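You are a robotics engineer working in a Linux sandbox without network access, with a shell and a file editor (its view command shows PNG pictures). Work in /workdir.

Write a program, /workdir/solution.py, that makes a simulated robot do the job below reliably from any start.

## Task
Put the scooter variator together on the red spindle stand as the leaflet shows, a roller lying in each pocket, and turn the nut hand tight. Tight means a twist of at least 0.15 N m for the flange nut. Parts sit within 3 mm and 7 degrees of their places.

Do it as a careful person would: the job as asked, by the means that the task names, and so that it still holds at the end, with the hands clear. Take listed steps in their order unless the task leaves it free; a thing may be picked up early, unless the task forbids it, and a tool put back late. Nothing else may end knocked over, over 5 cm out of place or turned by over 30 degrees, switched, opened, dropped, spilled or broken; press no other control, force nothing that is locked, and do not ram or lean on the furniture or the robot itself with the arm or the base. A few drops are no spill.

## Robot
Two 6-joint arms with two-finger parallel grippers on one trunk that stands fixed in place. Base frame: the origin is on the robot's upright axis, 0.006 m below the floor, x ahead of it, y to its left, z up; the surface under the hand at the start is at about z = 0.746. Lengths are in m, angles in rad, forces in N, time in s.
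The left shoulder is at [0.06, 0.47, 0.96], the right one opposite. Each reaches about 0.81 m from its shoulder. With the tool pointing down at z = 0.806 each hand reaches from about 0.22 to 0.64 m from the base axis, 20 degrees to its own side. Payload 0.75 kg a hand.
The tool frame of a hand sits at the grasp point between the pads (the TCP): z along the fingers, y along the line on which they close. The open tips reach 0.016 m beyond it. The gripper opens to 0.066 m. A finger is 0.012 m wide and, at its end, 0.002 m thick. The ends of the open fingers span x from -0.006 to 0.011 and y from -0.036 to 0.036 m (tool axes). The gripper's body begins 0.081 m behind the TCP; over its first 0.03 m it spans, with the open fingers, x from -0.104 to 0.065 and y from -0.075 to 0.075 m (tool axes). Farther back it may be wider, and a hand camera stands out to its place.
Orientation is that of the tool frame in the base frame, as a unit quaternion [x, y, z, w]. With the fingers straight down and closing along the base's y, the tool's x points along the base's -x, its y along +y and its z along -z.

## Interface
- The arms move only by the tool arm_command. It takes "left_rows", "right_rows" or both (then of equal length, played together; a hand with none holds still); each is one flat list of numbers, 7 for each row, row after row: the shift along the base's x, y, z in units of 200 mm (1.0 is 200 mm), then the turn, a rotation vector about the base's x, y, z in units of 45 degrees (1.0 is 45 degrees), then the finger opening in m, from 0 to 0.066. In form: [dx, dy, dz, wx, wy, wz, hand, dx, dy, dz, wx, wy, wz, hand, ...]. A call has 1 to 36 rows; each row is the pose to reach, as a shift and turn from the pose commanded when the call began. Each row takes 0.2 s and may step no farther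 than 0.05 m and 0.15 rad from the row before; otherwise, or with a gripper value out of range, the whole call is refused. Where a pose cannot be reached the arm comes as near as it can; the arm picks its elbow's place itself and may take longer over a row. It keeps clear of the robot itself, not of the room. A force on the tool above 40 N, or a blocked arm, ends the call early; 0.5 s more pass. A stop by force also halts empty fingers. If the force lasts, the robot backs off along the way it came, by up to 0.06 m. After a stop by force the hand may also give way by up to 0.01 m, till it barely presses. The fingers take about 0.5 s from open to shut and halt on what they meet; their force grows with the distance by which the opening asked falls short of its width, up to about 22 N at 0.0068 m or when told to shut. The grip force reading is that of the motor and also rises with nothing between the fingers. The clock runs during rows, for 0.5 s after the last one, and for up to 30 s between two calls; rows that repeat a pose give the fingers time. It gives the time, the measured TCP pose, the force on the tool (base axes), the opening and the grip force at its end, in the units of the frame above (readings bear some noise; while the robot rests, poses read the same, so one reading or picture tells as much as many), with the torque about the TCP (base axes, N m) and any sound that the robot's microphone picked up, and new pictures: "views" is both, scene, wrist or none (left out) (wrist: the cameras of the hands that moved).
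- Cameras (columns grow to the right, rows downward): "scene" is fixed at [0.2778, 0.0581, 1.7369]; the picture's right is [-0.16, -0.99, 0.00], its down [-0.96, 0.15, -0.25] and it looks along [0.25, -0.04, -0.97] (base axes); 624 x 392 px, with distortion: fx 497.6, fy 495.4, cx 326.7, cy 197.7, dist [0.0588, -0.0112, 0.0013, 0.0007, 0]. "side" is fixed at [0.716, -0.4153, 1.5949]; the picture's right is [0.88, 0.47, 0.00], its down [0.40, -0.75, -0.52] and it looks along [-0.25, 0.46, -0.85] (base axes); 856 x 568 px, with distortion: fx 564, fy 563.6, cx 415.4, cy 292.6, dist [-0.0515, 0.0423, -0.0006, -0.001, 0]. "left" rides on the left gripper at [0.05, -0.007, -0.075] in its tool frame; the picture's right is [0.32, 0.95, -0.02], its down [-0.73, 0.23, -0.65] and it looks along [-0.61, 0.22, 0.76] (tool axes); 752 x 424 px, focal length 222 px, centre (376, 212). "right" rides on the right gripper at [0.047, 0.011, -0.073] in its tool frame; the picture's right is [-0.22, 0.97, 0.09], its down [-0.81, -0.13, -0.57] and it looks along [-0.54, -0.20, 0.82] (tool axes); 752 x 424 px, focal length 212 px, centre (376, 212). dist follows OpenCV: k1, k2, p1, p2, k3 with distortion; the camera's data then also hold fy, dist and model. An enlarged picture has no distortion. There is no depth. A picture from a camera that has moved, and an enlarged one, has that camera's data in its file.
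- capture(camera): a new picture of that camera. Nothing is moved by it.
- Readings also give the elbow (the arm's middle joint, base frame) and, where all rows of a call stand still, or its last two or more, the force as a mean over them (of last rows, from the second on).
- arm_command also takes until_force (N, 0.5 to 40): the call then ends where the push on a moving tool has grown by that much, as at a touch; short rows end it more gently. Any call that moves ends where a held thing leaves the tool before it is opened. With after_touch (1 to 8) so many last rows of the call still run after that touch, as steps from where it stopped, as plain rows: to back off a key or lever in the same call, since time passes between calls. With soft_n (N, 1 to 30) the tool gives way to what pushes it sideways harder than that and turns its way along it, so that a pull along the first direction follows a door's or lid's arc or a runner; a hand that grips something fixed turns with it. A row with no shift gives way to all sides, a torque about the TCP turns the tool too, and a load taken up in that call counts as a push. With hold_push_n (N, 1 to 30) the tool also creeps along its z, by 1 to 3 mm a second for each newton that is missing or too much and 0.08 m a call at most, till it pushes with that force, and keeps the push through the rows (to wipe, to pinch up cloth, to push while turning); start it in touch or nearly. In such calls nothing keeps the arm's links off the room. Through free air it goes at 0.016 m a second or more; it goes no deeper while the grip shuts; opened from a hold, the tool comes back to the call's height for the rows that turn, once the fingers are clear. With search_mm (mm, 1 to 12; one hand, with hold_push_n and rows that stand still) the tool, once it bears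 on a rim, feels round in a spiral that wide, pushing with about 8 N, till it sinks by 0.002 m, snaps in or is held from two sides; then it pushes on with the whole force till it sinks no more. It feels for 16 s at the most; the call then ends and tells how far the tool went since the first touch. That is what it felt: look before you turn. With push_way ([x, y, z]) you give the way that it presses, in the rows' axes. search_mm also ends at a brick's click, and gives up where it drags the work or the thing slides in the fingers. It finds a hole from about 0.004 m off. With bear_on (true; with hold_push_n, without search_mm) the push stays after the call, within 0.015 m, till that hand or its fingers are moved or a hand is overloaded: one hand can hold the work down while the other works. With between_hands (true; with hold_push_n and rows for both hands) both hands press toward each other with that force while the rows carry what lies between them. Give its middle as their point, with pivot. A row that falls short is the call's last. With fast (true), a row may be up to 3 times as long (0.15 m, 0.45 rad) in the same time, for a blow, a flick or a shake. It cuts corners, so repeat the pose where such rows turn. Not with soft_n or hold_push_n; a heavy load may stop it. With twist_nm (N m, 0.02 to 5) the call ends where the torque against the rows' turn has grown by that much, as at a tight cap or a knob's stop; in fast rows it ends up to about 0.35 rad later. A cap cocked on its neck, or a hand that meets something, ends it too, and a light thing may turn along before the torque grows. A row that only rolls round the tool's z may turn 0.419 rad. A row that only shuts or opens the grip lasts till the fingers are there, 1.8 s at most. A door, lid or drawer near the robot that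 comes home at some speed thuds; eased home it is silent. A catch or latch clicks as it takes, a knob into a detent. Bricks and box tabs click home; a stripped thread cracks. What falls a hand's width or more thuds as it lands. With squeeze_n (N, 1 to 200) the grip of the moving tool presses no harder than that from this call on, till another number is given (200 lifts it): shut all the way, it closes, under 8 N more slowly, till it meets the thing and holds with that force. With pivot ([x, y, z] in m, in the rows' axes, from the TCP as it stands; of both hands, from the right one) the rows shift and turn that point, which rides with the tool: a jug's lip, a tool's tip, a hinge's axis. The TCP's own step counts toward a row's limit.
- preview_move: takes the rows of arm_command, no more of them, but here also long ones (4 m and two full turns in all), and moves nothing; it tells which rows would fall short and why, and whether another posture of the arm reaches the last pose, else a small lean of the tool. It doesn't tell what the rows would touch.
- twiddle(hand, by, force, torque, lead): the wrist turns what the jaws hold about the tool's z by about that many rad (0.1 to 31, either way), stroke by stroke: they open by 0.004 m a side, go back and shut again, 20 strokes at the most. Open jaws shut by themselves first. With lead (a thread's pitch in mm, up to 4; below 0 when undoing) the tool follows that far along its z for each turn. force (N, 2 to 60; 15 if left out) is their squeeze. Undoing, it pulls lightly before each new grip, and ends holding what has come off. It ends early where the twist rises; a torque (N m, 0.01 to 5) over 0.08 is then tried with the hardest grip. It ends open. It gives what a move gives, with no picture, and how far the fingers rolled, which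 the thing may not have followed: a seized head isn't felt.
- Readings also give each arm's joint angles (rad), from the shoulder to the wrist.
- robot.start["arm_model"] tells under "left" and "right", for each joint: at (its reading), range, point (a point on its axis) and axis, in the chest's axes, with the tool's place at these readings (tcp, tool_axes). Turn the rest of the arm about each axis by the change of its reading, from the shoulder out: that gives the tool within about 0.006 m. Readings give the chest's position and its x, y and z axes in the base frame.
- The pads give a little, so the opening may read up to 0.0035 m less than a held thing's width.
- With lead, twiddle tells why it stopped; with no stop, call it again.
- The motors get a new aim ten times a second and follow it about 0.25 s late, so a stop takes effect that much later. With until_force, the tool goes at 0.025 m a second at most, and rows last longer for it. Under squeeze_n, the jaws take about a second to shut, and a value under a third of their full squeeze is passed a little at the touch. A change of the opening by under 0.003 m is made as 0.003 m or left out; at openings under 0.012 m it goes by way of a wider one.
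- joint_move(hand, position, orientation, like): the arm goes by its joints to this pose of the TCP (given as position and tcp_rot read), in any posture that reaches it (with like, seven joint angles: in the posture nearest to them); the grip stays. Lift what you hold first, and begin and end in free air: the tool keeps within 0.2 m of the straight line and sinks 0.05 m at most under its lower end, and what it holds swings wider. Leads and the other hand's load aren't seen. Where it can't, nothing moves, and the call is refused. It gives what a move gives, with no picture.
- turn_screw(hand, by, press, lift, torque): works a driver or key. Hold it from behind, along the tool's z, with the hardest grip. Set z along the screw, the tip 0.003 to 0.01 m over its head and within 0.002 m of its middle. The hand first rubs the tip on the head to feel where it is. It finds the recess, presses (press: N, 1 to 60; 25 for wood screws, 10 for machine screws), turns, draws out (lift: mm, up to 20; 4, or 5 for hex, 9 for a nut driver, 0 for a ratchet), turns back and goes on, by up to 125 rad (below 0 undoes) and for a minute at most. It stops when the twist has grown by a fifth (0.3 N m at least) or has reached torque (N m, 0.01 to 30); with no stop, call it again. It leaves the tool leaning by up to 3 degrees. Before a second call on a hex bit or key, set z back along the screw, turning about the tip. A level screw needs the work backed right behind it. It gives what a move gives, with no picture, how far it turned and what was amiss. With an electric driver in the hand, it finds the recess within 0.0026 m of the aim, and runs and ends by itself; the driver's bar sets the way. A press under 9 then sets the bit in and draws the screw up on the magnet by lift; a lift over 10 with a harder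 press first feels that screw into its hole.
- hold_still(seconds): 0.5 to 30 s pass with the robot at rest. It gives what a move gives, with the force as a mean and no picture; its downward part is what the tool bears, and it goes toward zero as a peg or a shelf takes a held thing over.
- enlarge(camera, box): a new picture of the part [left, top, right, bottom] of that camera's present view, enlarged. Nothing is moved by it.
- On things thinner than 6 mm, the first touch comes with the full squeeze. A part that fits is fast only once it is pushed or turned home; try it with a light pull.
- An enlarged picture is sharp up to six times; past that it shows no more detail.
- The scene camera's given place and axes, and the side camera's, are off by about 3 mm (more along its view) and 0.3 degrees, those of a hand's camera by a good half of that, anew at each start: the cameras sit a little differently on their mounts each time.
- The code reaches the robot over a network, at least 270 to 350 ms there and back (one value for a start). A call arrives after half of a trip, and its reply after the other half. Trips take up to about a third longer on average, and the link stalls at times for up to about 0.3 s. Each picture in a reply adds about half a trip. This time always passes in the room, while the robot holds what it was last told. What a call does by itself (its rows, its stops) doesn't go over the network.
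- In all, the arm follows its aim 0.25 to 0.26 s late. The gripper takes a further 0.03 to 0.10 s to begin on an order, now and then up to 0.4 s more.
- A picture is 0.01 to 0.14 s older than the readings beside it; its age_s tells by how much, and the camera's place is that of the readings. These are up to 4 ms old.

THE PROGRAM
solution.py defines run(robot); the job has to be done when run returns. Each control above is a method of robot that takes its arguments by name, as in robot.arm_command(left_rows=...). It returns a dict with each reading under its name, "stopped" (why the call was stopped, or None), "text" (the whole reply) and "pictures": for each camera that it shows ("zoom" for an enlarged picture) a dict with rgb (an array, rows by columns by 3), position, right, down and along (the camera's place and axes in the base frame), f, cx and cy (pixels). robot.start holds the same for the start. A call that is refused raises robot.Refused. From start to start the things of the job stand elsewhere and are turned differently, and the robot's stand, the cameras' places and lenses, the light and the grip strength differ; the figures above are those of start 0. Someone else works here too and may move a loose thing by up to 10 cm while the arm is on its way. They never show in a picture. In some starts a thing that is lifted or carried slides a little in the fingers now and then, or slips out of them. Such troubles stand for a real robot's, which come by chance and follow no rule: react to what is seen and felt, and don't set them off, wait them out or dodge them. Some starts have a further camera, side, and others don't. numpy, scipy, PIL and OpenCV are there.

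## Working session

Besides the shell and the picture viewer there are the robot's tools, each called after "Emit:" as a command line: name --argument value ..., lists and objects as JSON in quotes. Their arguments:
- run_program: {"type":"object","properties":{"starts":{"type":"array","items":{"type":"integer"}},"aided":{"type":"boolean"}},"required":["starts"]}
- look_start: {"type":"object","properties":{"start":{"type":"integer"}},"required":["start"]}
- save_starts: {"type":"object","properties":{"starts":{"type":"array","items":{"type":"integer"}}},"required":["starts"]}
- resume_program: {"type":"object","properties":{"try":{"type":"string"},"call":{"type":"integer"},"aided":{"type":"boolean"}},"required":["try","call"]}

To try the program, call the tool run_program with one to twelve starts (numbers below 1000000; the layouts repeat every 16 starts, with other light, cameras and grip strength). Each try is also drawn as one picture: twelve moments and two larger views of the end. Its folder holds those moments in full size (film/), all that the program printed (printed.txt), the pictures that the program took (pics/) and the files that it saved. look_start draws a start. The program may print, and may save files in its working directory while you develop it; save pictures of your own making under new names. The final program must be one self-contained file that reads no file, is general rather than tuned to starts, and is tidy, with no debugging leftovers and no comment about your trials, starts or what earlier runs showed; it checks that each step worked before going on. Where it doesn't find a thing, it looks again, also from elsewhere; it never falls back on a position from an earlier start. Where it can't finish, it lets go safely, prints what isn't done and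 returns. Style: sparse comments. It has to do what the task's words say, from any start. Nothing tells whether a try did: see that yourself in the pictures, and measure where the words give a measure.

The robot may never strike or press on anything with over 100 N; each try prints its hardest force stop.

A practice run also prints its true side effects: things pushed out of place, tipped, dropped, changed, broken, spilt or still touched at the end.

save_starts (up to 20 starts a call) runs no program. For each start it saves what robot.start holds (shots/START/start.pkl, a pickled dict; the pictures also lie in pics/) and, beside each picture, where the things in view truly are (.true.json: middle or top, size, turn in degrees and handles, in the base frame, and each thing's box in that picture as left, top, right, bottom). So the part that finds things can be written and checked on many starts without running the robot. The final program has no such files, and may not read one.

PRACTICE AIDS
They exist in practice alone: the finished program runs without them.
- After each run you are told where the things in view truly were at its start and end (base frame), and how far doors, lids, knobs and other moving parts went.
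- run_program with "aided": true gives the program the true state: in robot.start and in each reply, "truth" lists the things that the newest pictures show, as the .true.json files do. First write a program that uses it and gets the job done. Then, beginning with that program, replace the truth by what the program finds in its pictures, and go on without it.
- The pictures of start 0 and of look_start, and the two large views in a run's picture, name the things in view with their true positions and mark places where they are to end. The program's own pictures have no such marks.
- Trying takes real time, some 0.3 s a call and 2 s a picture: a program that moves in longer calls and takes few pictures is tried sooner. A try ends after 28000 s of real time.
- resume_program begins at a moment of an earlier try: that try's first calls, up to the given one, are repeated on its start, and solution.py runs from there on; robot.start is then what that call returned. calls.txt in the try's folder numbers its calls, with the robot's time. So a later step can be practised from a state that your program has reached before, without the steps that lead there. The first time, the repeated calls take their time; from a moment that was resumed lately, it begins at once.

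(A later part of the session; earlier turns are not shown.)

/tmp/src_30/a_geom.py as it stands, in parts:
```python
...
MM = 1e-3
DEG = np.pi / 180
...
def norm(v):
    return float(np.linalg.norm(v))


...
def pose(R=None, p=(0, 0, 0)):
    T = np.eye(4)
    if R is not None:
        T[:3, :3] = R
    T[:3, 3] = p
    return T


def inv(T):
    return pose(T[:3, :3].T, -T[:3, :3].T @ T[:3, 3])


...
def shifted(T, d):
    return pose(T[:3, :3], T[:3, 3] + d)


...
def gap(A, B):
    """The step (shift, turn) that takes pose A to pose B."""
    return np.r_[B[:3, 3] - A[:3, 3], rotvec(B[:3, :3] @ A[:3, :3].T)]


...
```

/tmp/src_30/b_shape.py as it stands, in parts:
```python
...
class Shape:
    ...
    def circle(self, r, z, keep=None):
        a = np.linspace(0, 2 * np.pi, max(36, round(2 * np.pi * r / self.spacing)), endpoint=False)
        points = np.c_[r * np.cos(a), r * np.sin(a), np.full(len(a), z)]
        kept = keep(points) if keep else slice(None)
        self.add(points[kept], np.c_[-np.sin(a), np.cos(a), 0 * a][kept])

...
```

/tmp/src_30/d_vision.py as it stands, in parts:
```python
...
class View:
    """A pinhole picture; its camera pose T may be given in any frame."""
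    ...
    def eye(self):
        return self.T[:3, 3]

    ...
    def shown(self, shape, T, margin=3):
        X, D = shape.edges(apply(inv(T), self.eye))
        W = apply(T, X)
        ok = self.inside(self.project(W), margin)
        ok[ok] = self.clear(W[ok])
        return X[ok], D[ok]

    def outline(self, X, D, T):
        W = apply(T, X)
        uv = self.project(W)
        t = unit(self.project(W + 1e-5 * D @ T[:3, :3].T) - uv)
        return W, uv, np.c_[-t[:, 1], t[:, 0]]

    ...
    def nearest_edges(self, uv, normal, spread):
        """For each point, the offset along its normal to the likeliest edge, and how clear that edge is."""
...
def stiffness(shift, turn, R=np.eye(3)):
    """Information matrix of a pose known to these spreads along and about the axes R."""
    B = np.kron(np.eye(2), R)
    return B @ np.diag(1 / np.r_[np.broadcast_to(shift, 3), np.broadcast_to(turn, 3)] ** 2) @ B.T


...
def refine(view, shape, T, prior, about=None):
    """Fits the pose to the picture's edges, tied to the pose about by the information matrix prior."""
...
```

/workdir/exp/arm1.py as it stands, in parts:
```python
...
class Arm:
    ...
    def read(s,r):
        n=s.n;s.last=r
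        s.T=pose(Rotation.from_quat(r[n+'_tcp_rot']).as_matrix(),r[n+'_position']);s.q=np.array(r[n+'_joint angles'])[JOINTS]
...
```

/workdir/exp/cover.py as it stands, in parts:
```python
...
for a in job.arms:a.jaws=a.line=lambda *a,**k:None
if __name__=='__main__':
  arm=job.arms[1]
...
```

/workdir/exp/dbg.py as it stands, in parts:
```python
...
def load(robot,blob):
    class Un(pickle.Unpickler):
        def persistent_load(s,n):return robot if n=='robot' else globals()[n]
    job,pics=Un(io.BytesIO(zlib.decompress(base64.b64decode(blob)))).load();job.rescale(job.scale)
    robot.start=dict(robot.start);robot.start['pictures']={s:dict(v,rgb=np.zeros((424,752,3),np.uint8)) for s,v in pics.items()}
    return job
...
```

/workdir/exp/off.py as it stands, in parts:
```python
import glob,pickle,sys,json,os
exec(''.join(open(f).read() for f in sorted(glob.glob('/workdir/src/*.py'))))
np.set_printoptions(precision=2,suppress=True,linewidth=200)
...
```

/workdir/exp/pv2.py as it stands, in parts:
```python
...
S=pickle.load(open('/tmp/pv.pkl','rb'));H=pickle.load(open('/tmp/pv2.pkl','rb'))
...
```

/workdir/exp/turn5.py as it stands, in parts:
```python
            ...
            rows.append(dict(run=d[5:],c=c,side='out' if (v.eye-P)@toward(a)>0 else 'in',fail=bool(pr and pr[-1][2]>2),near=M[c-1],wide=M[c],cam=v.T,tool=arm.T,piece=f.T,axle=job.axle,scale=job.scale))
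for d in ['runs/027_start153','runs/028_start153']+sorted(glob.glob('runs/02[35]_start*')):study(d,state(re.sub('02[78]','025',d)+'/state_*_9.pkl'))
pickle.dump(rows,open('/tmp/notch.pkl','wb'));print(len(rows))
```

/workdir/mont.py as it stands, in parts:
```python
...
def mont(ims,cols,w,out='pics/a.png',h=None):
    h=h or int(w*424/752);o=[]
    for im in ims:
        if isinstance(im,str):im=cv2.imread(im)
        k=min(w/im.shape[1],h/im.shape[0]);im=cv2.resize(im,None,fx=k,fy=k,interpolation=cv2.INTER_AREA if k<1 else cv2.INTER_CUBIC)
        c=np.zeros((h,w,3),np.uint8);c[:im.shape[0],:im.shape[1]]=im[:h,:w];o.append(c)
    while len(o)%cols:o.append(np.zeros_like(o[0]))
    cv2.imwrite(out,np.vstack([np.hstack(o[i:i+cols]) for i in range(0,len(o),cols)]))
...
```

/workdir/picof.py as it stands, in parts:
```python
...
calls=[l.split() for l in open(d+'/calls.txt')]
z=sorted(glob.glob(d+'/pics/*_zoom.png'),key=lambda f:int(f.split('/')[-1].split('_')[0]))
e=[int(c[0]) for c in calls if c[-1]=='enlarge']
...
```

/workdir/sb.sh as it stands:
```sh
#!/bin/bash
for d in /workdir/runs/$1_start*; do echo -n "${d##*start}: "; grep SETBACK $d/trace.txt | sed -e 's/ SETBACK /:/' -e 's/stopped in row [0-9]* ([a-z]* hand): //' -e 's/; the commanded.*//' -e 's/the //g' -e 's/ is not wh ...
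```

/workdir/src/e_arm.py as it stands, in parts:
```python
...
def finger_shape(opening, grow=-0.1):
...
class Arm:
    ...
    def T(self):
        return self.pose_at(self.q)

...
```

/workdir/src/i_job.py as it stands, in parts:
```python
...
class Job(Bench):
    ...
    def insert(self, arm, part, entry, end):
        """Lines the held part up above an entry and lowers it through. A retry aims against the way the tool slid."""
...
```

View /workdir/pics/a.png

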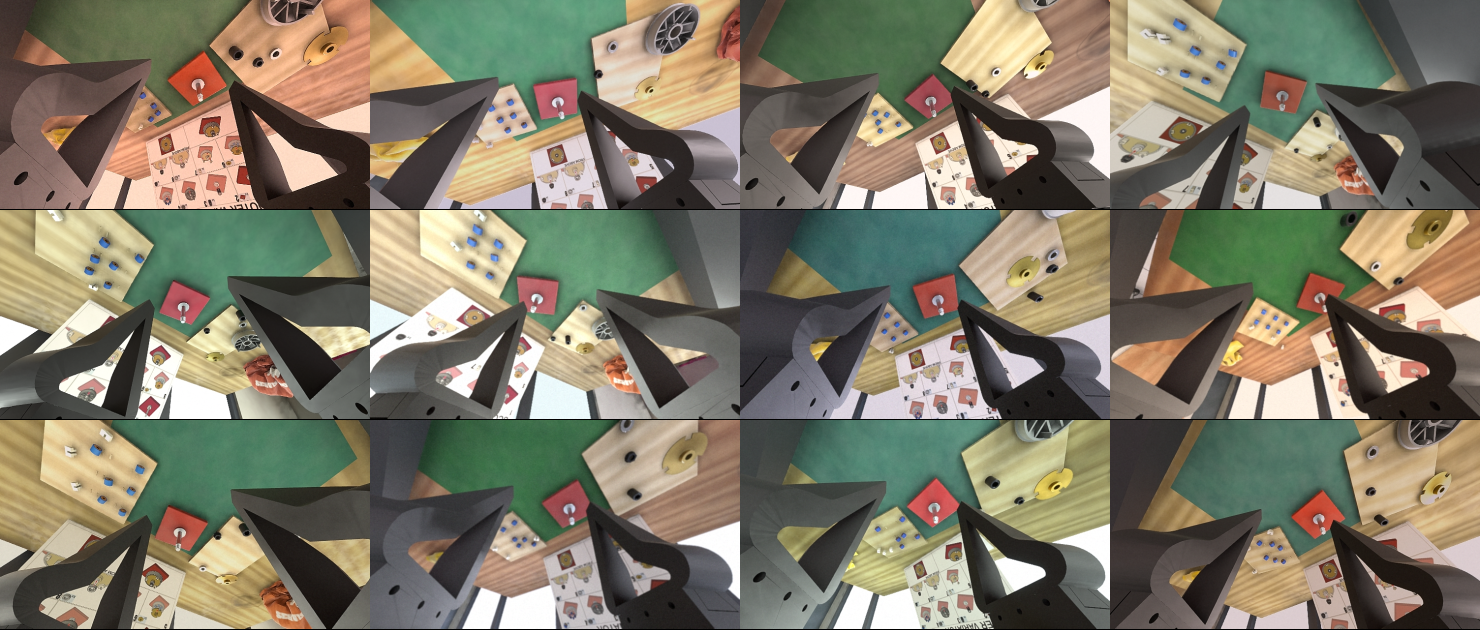

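```bash
cd /workdir && cat src/d_vision.py | sed -n 1,175p; head -14 runs/036_start170/calls.txt; ls runs/036_start170/pics | head -20; ls exp
```

```text
# ---------------------------------------------------------------- pictures

SPREADS = (12, 10, 8, 8, 6, 5, 4, 3, 3, 2, 2, 1.5, 1.5, 1.5)


class View:
    """A pinhole picture; its camera pose T may be given in any frame."""

    BINS = 12

    def __init__(self, picture, T=None):
        self.rgb = np.ascontiguousarray(picture['rgb'])
        self.h, self.w = self.rgb.shape[:2]
        self.f, self.c = picture['f'], np.array([picture['cx'], picture['cy']]) - 0.5
        self.T = camera_pose(picture) if T is None else T
        self.blockers = []
        self._tensor, self._maps = None, {}

    @property
    def eye(self):
        return self.T[:3, 3]

    def project(self, X):
        Y = (np.asarray(X) - self.eye) @ self.T[:3, :3]
        return self.f * Y[..., :2] / np.maximum(Y[..., 2:], 1e-4) + self.c

    def depth(self, X):
        return (np.asarray(X) - self.eye) @ self.T[:3, 2]

    def ray(self, uv):
        return self.T[:3, :3] @ np.r_[(np.asarray(uv) - self.c) / self.f, 1]

    def on_level(self, uv, z):
        ray = self.ray(uv)
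        return self.eye + ray * (z - self.eye[2]) / ray[2]

    def apart(self, a, b):
        """The distance of two points across the line of sight."""
        return norm(self.project(a) - self.project(b)) * max(self.depth(a), self.depth(b)) / self.f

    def inside(self, uv, margin=3):
        return (uv.min(-1) > margin) & (uv[..., 0] < self.w - 1 - margin) & (uv[..., 1] < self.h - 1 - margin)

    def clear(self, X):
        free = self.depth(X) > 0.01
        for shape, T in self.blockers:
            free[free] = ~shape.hides(apply(inv(T), X[free]), apply(inv(T), self.eye))
        return free

    def shown(self, shape, T, margin=3):
        X, D = shape.edges(apply(inv(T), self.eye))
        W = apply(T, X)
        ok = self.inside(self.project(W), margin)
        ok[ok] = self.clear(W[ok])
        return X[ok], D[ok]

    def outline(self, X, D, T):
        W = apply(T, X)
        uv = self.project(W)
        t = unit(self.project(W + 1e-5 * D @ T[:3, :3].T) - uv)
        return W, uv, np.c_[-t[:, 1], t[:, 0]]

    @property
    def tensor(self):
        """Colour structure tensor, in units of the faintest edge that stands out of the grain."""
        if self._tensor is None:
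            img = cv2.GaussianBlur(np.sqrt(self.rgb.astype(np.float32) + 8), (0, 0), 1.0)
            gx, gy = cv2.Scharr(img, -1, 1, 0, scale=1 / 32), cv2.Scharr(img, -1, 0, 1, scale=1 / 32)
            total = np.ones((1, 3), np.float32)
            J = cv2.merge([cv2.transform(a * b, total) for a, b in ((gx, gx), (gx, gy), (gy, gy))])
            grain = np.sqrt(np.median(J[::4, ::4, 0] + J[::4, ::4, 2]))
            self._tensor = J / np.float32(np.hypot(2.2 * grain, 0.07) ** 2)
        return self._tensor

    def nearest_edges(self, uv, normal, spread):
        """For each point, the offset along its normal to the likeliest edge, and how clear that edge is."""
        reach = int(2.5 * spread) + 2
        steps = np.arange(-reach, reach + 1, dtype=np.float32)
        n = normal.astype(np.float32)
        nx, ny = n[:, :1], n[:, 1:]
        at = uv.astype(np.float32)
        J = cv2.remap(self.tensor, at[:, :1] + nx * steps, at[:, 1:] + ny * steps, cv2.INTER_LINEAR)
        across = J[..., 0] * nx * nx + 2 * J[..., 1] * nx * ny + J[..., 2] * ny * ny
        along = J[..., 0] + J[..., 2] - across
        r = np.sqrt(np.maximum(across, 0))
        before, mid, after = r[:, :-2], r[:, 1:-1], r[:, 2:]
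        peak = (mid > before) & (mid >= after) & (mid > 0.7) & (across > 4 * along)[:, 1:-1]
        offset = steps[1:-1] + peak * (after - before) / np.maximum(2 * (2 * mid - before - after), 1e-6)
        clarity = peak * mid * mid / (mid * mid + 1)
        best = np.argmax(clarity * mid ** 0.2 * np.exp(-0.5 * (offset / spread) ** 2), axis=1)
        rows = np.arange(len(uv))
        return offset[rows, best], clarity[rows, best]

    def edge_maps(self, cell):
        """Per edge direction, a map (one value for each cell of pixels) of nearness to such an edge."""
        if cell not in self._maps:
            a, b, c = cv2.split(self.tensor)
            size = np.sqrt(cv2.magnitude(a - c, 2 * b))
            y, x = np.nonzero(size[1:-1, 1:-1] > 0.9)
            y, x = y + 1, x + 1
            angle, s = 0.5 * np.arctan2(2 * b[y, x], a[y, x] - c[y, x]), size[y, x]
            dx, dy = np.rint(np.cos(angle)).astype(int), np.rint(np.sin(angle)).astype(int)
            ridge = (s >= size[y + dy, x + dx]) & (s >= size[y - dy, x - dx])
            y, x, angle, s = y[ridge], x[ridge], angle[ridge], s[ridge]
            maps = np.zeros((self.BINS, self.h // cell + 1, self.w // cell + 1), np.float32)
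            where = angle / np.pi * self.BINS
            for step in (-1, 0, 1):
                k = np.rint(where).astype(int) + step
                value = s * s / (s * s + 2) * np.clip(1.75 - 1.25 * np.abs(k - where), 0, 1)
                np.maximum.at(maps, (k % self.BINS, y // cell, x // cell), value)
            for m in maps:
                near = cv2.dilate(m, np.ones((3, 3), np.uint8))
                m[:] = np.maximum(m, np.maximum(0.75 * near, 0.3 * cv2.dilate(near, np.ones((3, 3), np.uint8))))
            self._maps[cell] = maps - 0.5 * maps.mean(0)
        return self._maps[cell]

    def slide(self, uv, normal, reach, cell):
        """How well an outline matches at each shift of up to reach cells."""
        maps = self.edge_maps(cell)
        bins = np.rint(np.arctan2(normal[:, 1], normal[:, 0]) / np.pi * self.BINS).astype(int) % self.BINS
        size = 2 * reach + 1
        total = np.zeros((size, size), np.float32)
        H, W = maps.shape[1:]
        for k, (x, y) in zip(bins.tolist(), (np.floor((uv + 0.5) / cell).astype(int) - reach).tolist()):
            x0, y0, x1, y1 = max(x, 0), max(y, 0), min(x + size, W), min(y + size, H)
            if x0 < x1 and y0 < y1:
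                total[y0 - y:y1 - y, x0 - x:x1 - x] += maps[k, y0:y1, x0:x1]
        return total / max(len(uv), 1)

    def colours(self, X):
        uv = self.project(X)
        ok = self.inside(uv)
        ok[ok] = self.clear(X[ok])
        x, y = np.rint(uv[ok]).astype(int).T
        return self.rgb[y, x].astype(float)


def camera_pose(picture):
    axes = np.array([picture['right'], picture['down'], picture['along']], float).T
    return pose(Rotation.from_matrix(axes).as_matrix(), picture['position'])


def enlarge(robot, camera, whole, centre, radius):
    """The enlarged picture round a ball, for a camera whose whole view is given."""
    half = np.clip(radius * whole.f / max(whole.depth(centre), 0.02), whole.h / 12, whole.h / 2)
    half = np.array([half * whole.w / whole.h, half])
    middle = np.clip(whole.project(centre), half, [whole.w, whole.h] - half)
    box = np.rint([*(middle - half), *(middle + half)]).astype(int).tolist()
    return robot.enlarge(camera=camera, box=box)['pictures']['zoom']


def search(view, shape, guesses, reach, count=3):
    """The best matches as (score, pose) when each guessed pose is slid across the picture by up to reach."""
    found = []
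    for T in guesses:
        centre = apply(T, shape.centre)
        depth = view.depth(centre)
        if depth < 0.02:
            continue
        px = view.f / depth
        cell = int(np.clip(round(shape.radius * px / 18), 2, 6))
        X, D = view.shown(shape, T, -reach * px)
        if len(X) < 12:
            continue
        _, uv, normal = view.outline(X, D, T)
        pick = np.unique(uv // (2 * cell) @ [1, 4096], return_index=True)[1]
        pick = np.sort(pick)[np.linspace(0, len(pick) - 1, min(len(pick), 160)).astype(int)]
        cells = int(min(reach * px, view.w) / cell) + 1
        score = view.slide(uv[pick], normal[pick], cells, cell)
        for _ in range(count):
            y, x = np.unravel_index(np.argmax(score), score.shape)
            ray = view.ray(view.project(centre) + (np.array([x, y]) - cells) * cell)
            found.append((float(score[y, x]), shifted(T, view.eye + ray * depth - centre)))
1 1.0 s joint_move
2 5.2 s arm_command
3 6.3 s joint_move
4 10.3 s arm_command
5 11.7 s arm_command
6 12.0 s enlarge
7 13.7 s arm_command
8 13.9 s enlarge
9 18.2 s arm_command
10 18.5 s enlarge
11 19.0 s enlarge
12 21.1 s arm_command
13 21.5 s enlarge
14 23.8 s arm_command
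000_left.json
000_left.png
000_right.json
000_right.png
000_scene.json
000_scene.png
000_side.json
000_side.png
008_zoom.json
008_zoom.png
010_zoom.json
010_zoom.png
013_zoom.json
013_zoom.png
014_zoom.json
014_zoom.png
016_zoom.json
016_zoom.png
019_zoom.json
019_zoom.png
a1.py
arm1.py
base0.py
c1.py
c2.py
c3.py
c4.py
cal1.pkl
cal12.pkl
cal19.pkl
cal8.pkl
cover.py
d1.py
d2.py
d3.py
d4.py
dbg.py
dims.py
ed.py
f0.py
f1.py
f2.py
fingers.pkl
h1.py
h2.py
h3.py
h4.py
h5.py
h6.py
h7.py
kin.py
lint.py
main1.py
main2.py
nut1.py
obs_boss.pkl
obs_nut.pkl
obs_piece.pkl
obs_plate.pkl
obs_roller.pkl
obs_sheave.pkl
obs_spacer.pkl
obs_stand.pkl
off.py
par.json
plst.py
probe.py
pst.py
pv.py
pv2.py
reg.py
s1.py
s2.py
s3.py
s4.py
s5.py
scales.json
side.py
sizes.py
state.py
t1.py
t2.py
t3.py
t4.py
t5.py
t6.py
t7.py
t8.py
t_back.py
t_bias.py
t_block.py
t_hunch.py
t_pieces.py
tries.py
turn.py
turn2.py
turn3.py
turn4.py
turn5.py
turn6.py
viz.py
wash.py
```

```bash
cd /workdir && sed -n 175,245p src/d_vision.py; cat exp/state.py; cat runs/036_start170/pics/008_zoom.json; cat exp/f2.py | head -60
```

```text
            found.append((float(score[y, x]), shifted(T, view.eye + ray * depth - centre)))
            score[max(y - 2, 0):y + 3, max(x - 2, 0):x + 3] = -1
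    return sorted(found, key=lambda item: -item[0])


class Fit:
    """A pose and how well its edges agree with the picture."""

    def __init__(self, T):
        self.T = T
        self.count, self.share = 0, 0.0   # edge points that show, and their share of all
        self.score = self.closure = 0.0   # mean agreement, overall and on the outline's weakest side
        self.support = -np.inf            # pixels of edge that agree, less those that do not

    @property
    def quality(self):
        return self.score + self.closure

    def judge(self, view, X, D):
        """From close by, an edge that is missing where the picture is blank white counts for little."""
        _, uv, normal = view.outline(X, D, self.T)
        agree, depth = edge_terms(view, X, D, self.T, 1.5)[3], max(view.depth(self.T[:3, 3]), 0.02)
        blur = MM * view.f / depth
        length = 2.5 * blur / np.exp(-0.5 * cdist(uv, uv, 'sqeuclidean') / blur ** 2).sum(1)
        blank = cv2.remap(view.rgb, np.float32(uv)[:, None], None, cv2.INTER_LINEAR)[:, 0].min(1) > 240
        heed = length * np.where(blank & (agree < 0.2) & (depth < 0.22), 0.2, 1)
        sides = np.array([toward(a * DEG)[:2] for a in range(0, 360, 30)]).T
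        out = uv @ sides
        weight = heed[:, None] * (normal @ sides) ** 4 * (out - out.min(0)) ** 2 + 1e-9
        self.count, self.score = len(X), float(heed @ agree / heed.sum())
        self.closure, self.support = float((agree @ weight / weight.sum(0)).min()), float(length @ (agree - 0.3))


def stiffness(shift, turn, R=np.eye(3)):
    """Information matrix of a pose known to these spreads along and about the axes R."""
    B = np.kron(np.eye(2), R)
    return B @ np.diag(1 / np.r_[np.broadcast_to(shift, 3), np.broadcast_to(turn, 3)] ** 2) @ B.T


def edge_terms(view, X, D, T, spread):
    """Rows (Jacobian, offset, weight, agreement) that pull the model's edges onto the picture's."""
    W, uv, normal = view.outline(X, D, T)
    offset, clarity = view.nearest_edges(uv, normal, spread)
    slope = np.c_[normal * view.f, -((uv - view.c) * normal).sum(1)] / view.depth(W)[:, None]
    slope = slope @ view.T[:3, :3].T
    weight = clarity / (1 + (offset / (0.6 * spread)) ** 2) ** 2
    return np.c_[slope, np.cross(W - T[:3, 3], slope)], offset, weight, clarity * np.exp(-0.5 * (offset / 1.2) ** 2)


def refine(view, shape, T, prior, about=None):
    """Fits the pose to the picture's edges, tied to the pose about by the information matrix prior."""
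    about = T if about is None else about
    for i, spread in enumerate(SPREADS):
        if i % 5 == 0:
            X, D = view.shown(shape, T)
            if len(X) < 8:
                return Fit(T)
        J, offset, weight, _ = edge_terms(view, X, D, T, spread)
        weight = weight / (0.8 * spread) ** 2
        pull = J.T @ (weight * offset) + prior @ gap(T, about)
        T = moved(T, np.linalg.solve(J.T @ (J * weight[:, None]) + prior, pull))
    fit = Fit(T)
    fit.judge(view, X, D)
    fit.share = len(X) / max(len(shape.edges(apply(inv(T), view.eye))[0]), 1)
    return fit


def locate(view, shape, guesses, reach, prior, tries=4, plausible=lambda fit: True):
    """The best plausible fit within reach of any of the guessed poses."""
    fits = [refine(view, shape, T, prior) for _, T in search(view, shape, guesses, reach, 2)[:tries]]
    return max(filter(plausible, fits), key=lambda fit: fit.support, default=Fit(guesses[0]))
def save(job,name):
    for a in job.arms:a.robot=None
    r,job.robot=job.robot,None
    d={k:v for k,v in job.__dict__.items() if k not in('shapes','arms','arm','loose','fitted','held','sightings','robot')}
    d['_arms']=[{k:v for k,v in a.__dict__.items() if k not in('chain','robot','reply')} for a in job.arms]
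    d['_chain']=[a.chain.__dict__ for a in job.arms]
    d['_parts']=[[p.__dict__ for p in L] for L in(job.loose,job.fitted)]
    d['_held']=job.loose.index(job.held) if job.held else None;d['_arm']=job.arms.index(job.arm)
    d['_pics']={s:{k:v for k,v in r.start['pictures'][s].items() if k!='rgb'} for s in('left','right')}
    pickle.dump(d,open('state_%04d_%s.pkl'%(NC[0],name),'wb'))
    job.robot=r
    for a in job.arms:a.robot=r
def load(robot,blob):
    import base64,zlib
    d=pickle.loads(zlib.decompress(base64.b64decode(blob)))
    job=Job.__new__(Job);job.robot=robot
    job.__dict__.update({k:v for k,v in d.items() if k[0]!='_'});job.rescale(job.scale);job.sightings=[]
    robot.start=dict(robot.start);robot.start['pictures']={s:dict(v,rgb=np.zeros((424,752,3),np.uint8)) for s,v in d['_pics'].items()}
    def make(C,x):o=C.__new__(C);o.__dict__.update(x);return o
    job.arms=[make(Arm,dict(a,chain=make(Chain,c),robot=robot)) for a,c in zip(d['_arms'],d['_chain'])]
    job.loose,job.fitted=[[make(Part,p) for p in L] for L in d['_parts']]
    job.held=None if d['_held'] is None else job.loose[d['_held']];job.arm=job.arms[d['_arm']]
    return job
{"position": [0.1742, 0.3678, 1.0726], "right": [0.8384, 0.5377, 0.0896], "down": [0.3876, -0.7035, 0.5957], "along": [0.3833, -0.4647, -0.7982], "f": 601.6, "cx": 412.8, "cy": 234.3, "age_s": 0.036}for f in ('src/a_geom.py','src/b_shape.py','src/c_parts.py','src/d_vision.py','exp/arm1.py','exp/viz.py'):exec(open(f).read())
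from scipy.optimize import least_squares
np.set_printoptions(precision=2)
E=pickle.load(open('exp/fingers.pkl','rb'))
M={}
for e in E:M.setdefault((e['s'],e['cam']),[]).append(inv(e['T'])@camera_pose(e['p']))
M={k:moved(v[0],np.mean([gap(v[0],x) for x in v],0)) for k,v in M.items()};keys=list(M)
for e in E:e['v']=View(e['p'],M[e['s'],e['cam']]);e['c']=keys.index((e['s'],e['cam']))
# A(x,y,z) B(x,y,z) Ao(x,y) near(x,y@-28) far(x,y@-28) outer(x,y@-20)
p0=np.array([9.58,-.43,13.06, 1.,-.5,12, 9.79,.82, 17.4,3.9, -6,3.9, 16,24])
def lines(p):
    A=p[0:3];B=p[3:6];Ao=np.r_[p[6:8],p[2]]
    return [(A,B),(A,np.r_[p[8:10],-28]),(B,np.r_[p[10:12],-28]),(Ao,np.r_[p[12:14],-18])]
def model(p,w):
    X=[];D=[]
    for sg in(1,-1):
        for a,b in lines(p):
            t=np.linspace(.06,.94,16)[:,None];X.append((a+(b-a)*t+[0,w*500,0])*[1,sg,1]*MM);D.append(np.tile(unit((b-a)*[1,sg,1]),(16,1)))
    return np.vstack(X),np.vstack(D)
v=E[1]['v'];w=E[1]['w']
def online(i,sg,a,b,uv):
    U=E[i]['v'].project((np.array([a,b])+[0,E[i]['w']*500,0])*[1,sg,1]*MM);t=unit(U[1]-U[0]);d=np.array(uv)-U[0];return t[0]*d[1]-t[1]*d[0]
obs=[(0,1,2,425,423),(0,-1,2,257,423),(1,1,2,489,423),(1,-1,2,175,423),(3,-1,2,318,423),(4,-1,2,251,423),(4,1,2,569,423),(0,1,3,751,308),(0,-1,3,75,164),(1,1,3,751,273),(1,-1,3,0,126),(3,-1,3,0,285),(4,-1,3,0,256),(4,1,3,751,114),(3,1,3,680,152)]
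r=least_squares(lambda x:[online(i,sg,*lines(np.r_[p0[:10],x])[l],(u,v)) for i,sg,l,u,v in obs],p0[10:]);print(r.x,r.fun);p0[10:]=r.x
NP=len(p0);x=np.r_[p0,np.zeros(6*8+24)]
def pts(x,i):
    e=E[i];X,D=model(x[:NP],e['w']+x[NP+48+i]*MM);c=x[NP+6*e['c']:][:6]*[MM,MM,MM,DEG,DEG,DEG]
    return X,D,e['v'].T@inv(moved(e['v'].T,c))
for sp in (12,10,8,6,5,4,3,2,1.5,1.5):
    O=[]
    for i,e in enumerate(E):
        W,uv,n=e['v'].outline(*pts(x,i));off,cl=e['v'].nearest_edges(uv,n,sp);w=cl*e['v'].inside(uv)/(1+(off/sp/.8)**2)**2
        O.append((uv+n*off[:,None],n,np.sqrt(w)))
    def res(x):
        r=[]
        for i,(U,n,w) in enumerate(O):
            X,D,T=pts(x,i);r.append(((E[i]['v'].project(apply(T,X))-U)*n).sum(1)*w/sp)
        return np.r_[np.concatenate(r),(x[NP:NP+48].reshape(8,6)/[1.2,1.2,1.2,.15,.15,.15]).ravel(),x[NP+48:]/.3]
    x=least_squares(res,x,max_nfev=3).x
    print(sp,x[:NP],np.mean([o[2] for o in O]))
print(x[NP:NP+48].reshape(8,6),x[NP+48:],x[NP+48:]+[e['w']*1e3 for e in E])
ims=[]
for i in (0,1,2,4,19,22):
    e=E[i];im=np.ascontiguousarray((np.sqrt(e['v'].rgb[...,::-1]/255.)*255).astype(np.uint8))
    for u,w in zip(e['v'].outline(*pts(x,i))[1],O[i][2]):cv2.circle(im,tuple(np.rint(u).astype(int)),2,(0,0,255) if w<.5 else (255,0,0),-1)
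    ims.append(im)
mont(ims,2,600)
```

```bash
cd /workdir && mkdir -p /tmp/w && cat > exp/m1.py <<'E'
import glob,json,pickle,io,os,sys
for f in sorted(glob.glob('/workdir/src/*.py')):exec(open(f).read())
def trace(*a):pass
sys.path.insert(0,'/workdir');from mont import mont
np.set_printoptions(precision=1,suppress=True,linewidth=200)
def state(f):
    class Un(pickle.Unpickler):
        def persistent_load(s,n):return None if n=='robot' else globals()[n]
    return Un(open(f,'rb')).load()[0]
def pic(f):
    p=json.load(open(f[:-3]+'json'));p['rgb']=cv2.imread(f)[...,::-1];return p
def samples(pats):
    for d in sorted(sum((glob.glob('/workdir/runs/'+p) for p in pats),[])):
        st=sorted(glob.glob(d+'/state_*'))
        if not st:continue
        job=state(st[0]);z=sorted(glob.glob(d+'/pics/*_zoom.png'),key=lambda f:int(f.split('/')[-1].split('_')[0]))
        for a,f in zip(job.arms,z):yield d.split('/')[-1].replace('_start','_'),a,pic(f)
def draw(view,S,T,text):
    im=np.ascontiguousarray((np.sqrt(view.rgb[...,::-1]/255.)*255).astype(np.uint8))
    X,D=view.shown(S,T);_,uv,n=view.outline(X,D,T);off,cl=view.nearest_edges(uv,n,1.5)
    for u,o,c in zip(uv,off,cl):cv2.circle(im,tuple(np.rint(u*16).astype(int).tolist()),24,(0,255,0) if c>.3 and abs(o)<1.5 else (0,0,255),-1,cv2.LINE_AA,4)
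    cv2.putText(im,text,(5,24),0,.8,(0,0,0),5);cv2.putText(im,text,(5,24),0,.8,(0,255,255),2);return im
if __name__=='__main__':
    out=[];C=[];ims=[]
    for name,a,p in samples(['02[235]_*','036_*']):
        g=gap(a.given_mount,a.mount);C.append(g[:3]*1e3)
        out.append('%s%s %s'%(name,a.side[0],g[:3]*1e3))
        if name in('036_170','036_171'):
            v=View(p,a.mount);S=finger_shape(0.035,-.4);S.hulls=[];ims.append(draw(v,S,np.eye(4),out[-1]))
    C=np.array(C);print(C.mean(0),C.std(0))
    for i in np.argsort(C[:,2])[[0,1,2,3,4,5,-6,-5,-4,-3,-2,-1]]:print(out[i])
    print([o for o in out if '170' in o]);mont(ims,2,700)
E
cd /workdir && python3 exp/m1.py
```

```text
[ 0.9  0.8 -0.4] [1.8 1.2 1.6]
025_146r [ 0.5  1.1 -4. ]
022_131l [ 3.8 -1.  -3.6]
022_120l [ 4.5 -0.6 -3.5]
023_120l [ 4.6 -0.5 -3.5]
023_141l [ 3.1  1.  -3.1]
036_168r [ 1.6  2.  -3. ]
022_126r [-0.2  0.5  2.1]
036_177r [-2.2 -0.5  2.2]
025_144r [-1.4  0.1  2.2]
025_153r [-1.  -2.6  2.3]
036_175l [-0.3  0.6  2.8]
036_173l [-0.3  1.1  3.7]
['036_170l [1.3 0.9 2. ]', '036_170r [-2.6 -1.  -0.1]']
```

View /workdir/pics/a.png

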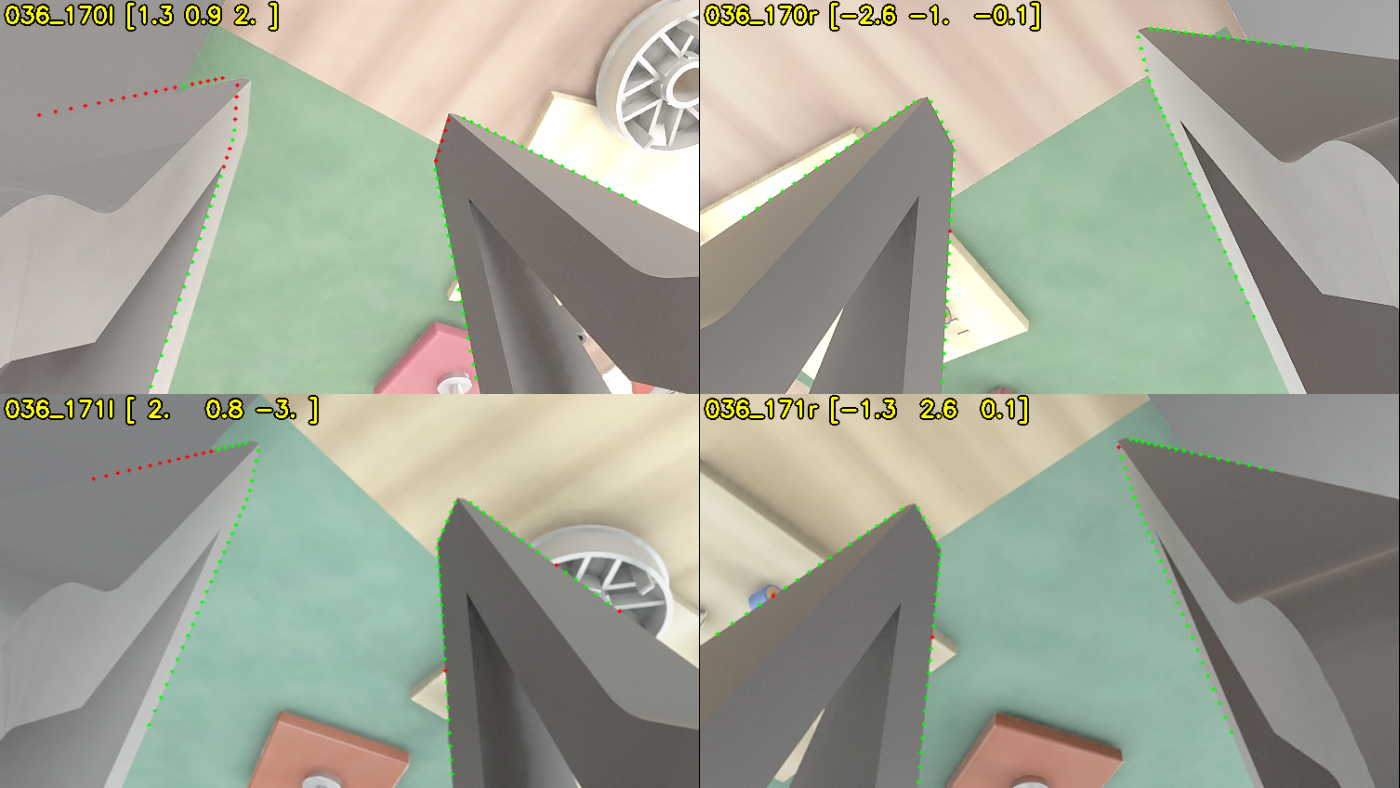

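```bash
cd /workdir && cat > exp/m2.py <<'E'
exec(open('/workdir/exp/m1.py').read().split("if __name__")[0])
import time
from multiprocessing import Pool
def fm(a,p,grid):
    view=View(p,a.given_mount);fingers=finger_shape(0.035,-.4);fingers.points=fingers.points-view.eye;fingers.hulls=[]
    given=pose(None,view.eye);prior=stiffness(1.5*MM,.15*DEG)
    fits=[refine(view,fingers,shifted(given,view.T[:3,:3]@np.array(d)*MM),prior,given) for d in grid]
    fit=max(fits,key=lambda f:f.score);n=sum(norm(gap(f.T,fit.T)[:3])<.7*MM for f in fits)
    return fit.score,gap(a.given_mount,given@inv(fit.T)@view.T)[:3]*1e3,n,given@inv(fit.T)@view.T
G={'9':list(product((-2.5,0,2.5),(-2.5,0,2.5),(0,))),'27':list(product((-2.5,0,2.5),(-2.5,0,2.5),(-4,0,4))),'48':list(product((-3,-1,1,3),(-3,-1,1,3),(-5,0,5))),'125':list(product((-4,-2,0,2,4),(-4,-2,0,2,4),(-8,-4,0,4,8)))}
S=list(samples(['02[235]_*','036_*']))
def one(i):
    name,a,p=S[i];t=time.process_time();r={k:fm(a,p,g) for k,g in G.items()};return name+a.side[0],r,time.process_time()-t
R=Pool(8).map(one,range(len(S)));ims=[]
for (name,r,t),(_,a,p) in zip(R,S):
    d={k:norm(v[1]-r['125'][1]) for k,v in r.items()}
    if max(d.values())>.6 or r['125'][0]<.7:
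        print(name,*['| %s %.2f %s n%d'%(k,v[0],v[1],v[2]) for k,v in r.items()],'%.1f'%t)
        F=finger_shape(0.035,-.4);F.hulls=[];ims.append(draw(View(p,r['125'][3]),F,np.eye(4),name))
print(len(R),'scores',np.percentile([r['125'][0] for _,r,_ in R],[0,5,25,50,100])*100,'hits48',np.percentile([r['48'][2] for _,r,_ in R],[0,5,25,50]),'hits27',np.percentile([r['27'][2] for _,r,_ in R],[0,5,25,50]))
mont(ims[:9],3,480)
E
python3 exp/m2.py
```

```text
96 scores [75.3 77.5 86.6 92.7 98.3] hits48 [ 6.  7. 15. 21.] hits27 [ 3.  4.  8. 13.]Traceback (most recent call last):
  File "/workdir/exp/m2.py", line 21, in <module>
    mont(ims[:9],3,480)
    ~~~~^^^^^^^^^^^^^^^
  File "/workdir/mont.py", line 9, in mont
    cv2.imwrite(out,np.vstack([np.hstack(o[i:i+cols]) for i in range(0,len(o),cols)]))
                    ~~~~~~~~~^^^^^^^^^^^^^^^^^^^^^^^^^^^^^^^^^^^^^^^^^^^^^^^^^^^^^^^^
    return _nx.concatenate(arrs, 0, dtype=dtype, casting=casting)
           ~~~~~~~~~~~~~~~^^^^^^^^^^^^^^^^^^^^^^^^^^^^^^^^^^^^^^^
ValueError: need at least one array to concatenate
```

View /workdir/pics/a.png

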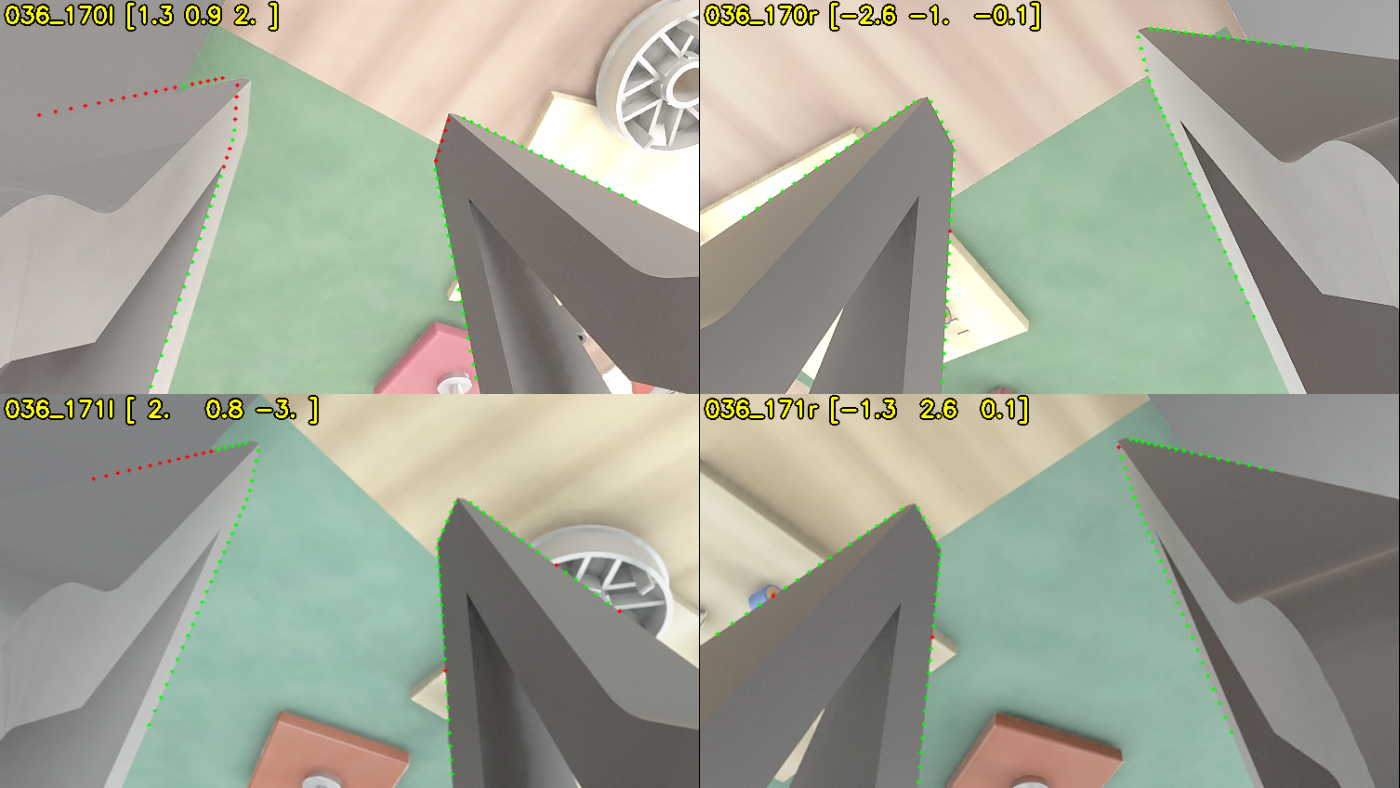

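```bash
cd /workdir && sed -i "s/    if max(d.values())>.6 or r\['125'\]\[0\]<.7:/    on=gap(a.given_mount,a.mount)[:3]*1e3\n    if norm(on-r['125'][1])>.6 or r['9'][2]<2:/; s/        print(name,\*/        print(name,'online',on,*/" exp/m2.py && python3 exp/m2.py
```

```text
022_120l online [ 4.5 -0.6 -3.5] | 9 0.82 [ 4.4 -0.5 -3.2] n1 | 27 0.82 [ 4.4 -0.5 -3.2] n4 | 48 0.82 [ 4.4 -0.5 -3.2] n7 | 125 0.82 [ 4.4 -0.5 -3.2] n21 2.1
022_128r online [ 0.7  3.6 -0.6] | 9 0.98 [ 0.6  3.5 -0.3] n1 | 27 0.98 [ 0.6  3.5 -0.3] n4 | 48 0.98 [ 0.6  3.5 -0.3] n6 | 125 0.98 [ 0.6  3.5 -0.3] n24 2.0
022_129r online [-3.4  2.5  2.1] | 9 0.98 [-3.4  2.5  2.1] n1 | 27 0.98 [-3.4  2.5  2.1] n4 | 48 0.98 [-3.4  2.5  2.1] n7 | 125 0.98 [-3.4  2.5  2.1] n17 2.0
022_132l online [ 3.  -1.6 -1.9] | 9 0.75 [ 3.1 -1.6 -2.2] n1 | 27 0.75 [ 3.1 -1.6 -2.2] n5 | 48 0.75 [ 3.1 -1.6 -2.2] n11 | 125 0.75 [ 3.1 -1.6 -2.2] n28 2.1
023_120l online [ 4.6 -0.5 -3.5] | 9 0.82 [ 4.5 -0.5 -3.2] n1 | 27 0.82 [ 4.5 -0.5 -3.2] n4 | 48 0.82 [ 4.5 -0.5 -3.2] n7 | 125 0.82 [ 4.5 -0.5 -3.2] n21 2.1
023_140l online [4.3 1.2 0.2] | 9 0.90 [4.3 1.3 0.2] n1 | 27 0.90 [4.3 1.3 0.2] n3 | 48 0.90 [4.3 1.3 0.2] n7 | 125 0.90 [4.3 1.3 0.2] n22 2.1
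023_4005l online [ 5.1 -0.5 -1.8] | 9 0.94 [ 5.  -0.5 -1.5] n1 | 27 0.94 [ 5.  -0.5 -1.5] n3 | 48 0.94 [ 5.  -0.5 -1.5] n7 | 125 0.94 [ 5.  -0.5 -1.5] n20 1.9
025_153l online [ 4.2 -0.9 -2.3] | 9 0.96 [ 4.1 -0.8 -2.4] n1 | 27 0.96 [ 4.1 -0.8 -2.4] n5 | 48 0.96 [ 4.1 -0.8 -2.4] n10 | 125 0.96 [ 4.1 -0.8 -2.4] n25 2.0
036_170l online [1.3 0.9 2. ] | 9 0.88 [ 3.9 -0.9 -4.2] n1 | 27 0.88 [ 3.9 -0.9 -4.2] n5 | 48 0.88 [ 3.9 -0.9 -4.2] n9 | 125 0.88 [ 3.9 -0.9 -4.2] n17 2.3
036_170r online [-2.6 -1.  -0.1] | 9 0.98 [-2.9 -1.1  0.5] n4 | 27 0.98 [-2.9 -1.1  0.5] n10 | 48 0.98 [-2.9 -1.1  0.5] n20 | 125 0.98 [-2.9 -1.1  0.5] n42 2.6
96 scores [75.3 77.5 86.6 92.7 98.3] hits48 [ 6.  7. 15. 21.] hits27 [ 3.  4.  8. 13.]
```

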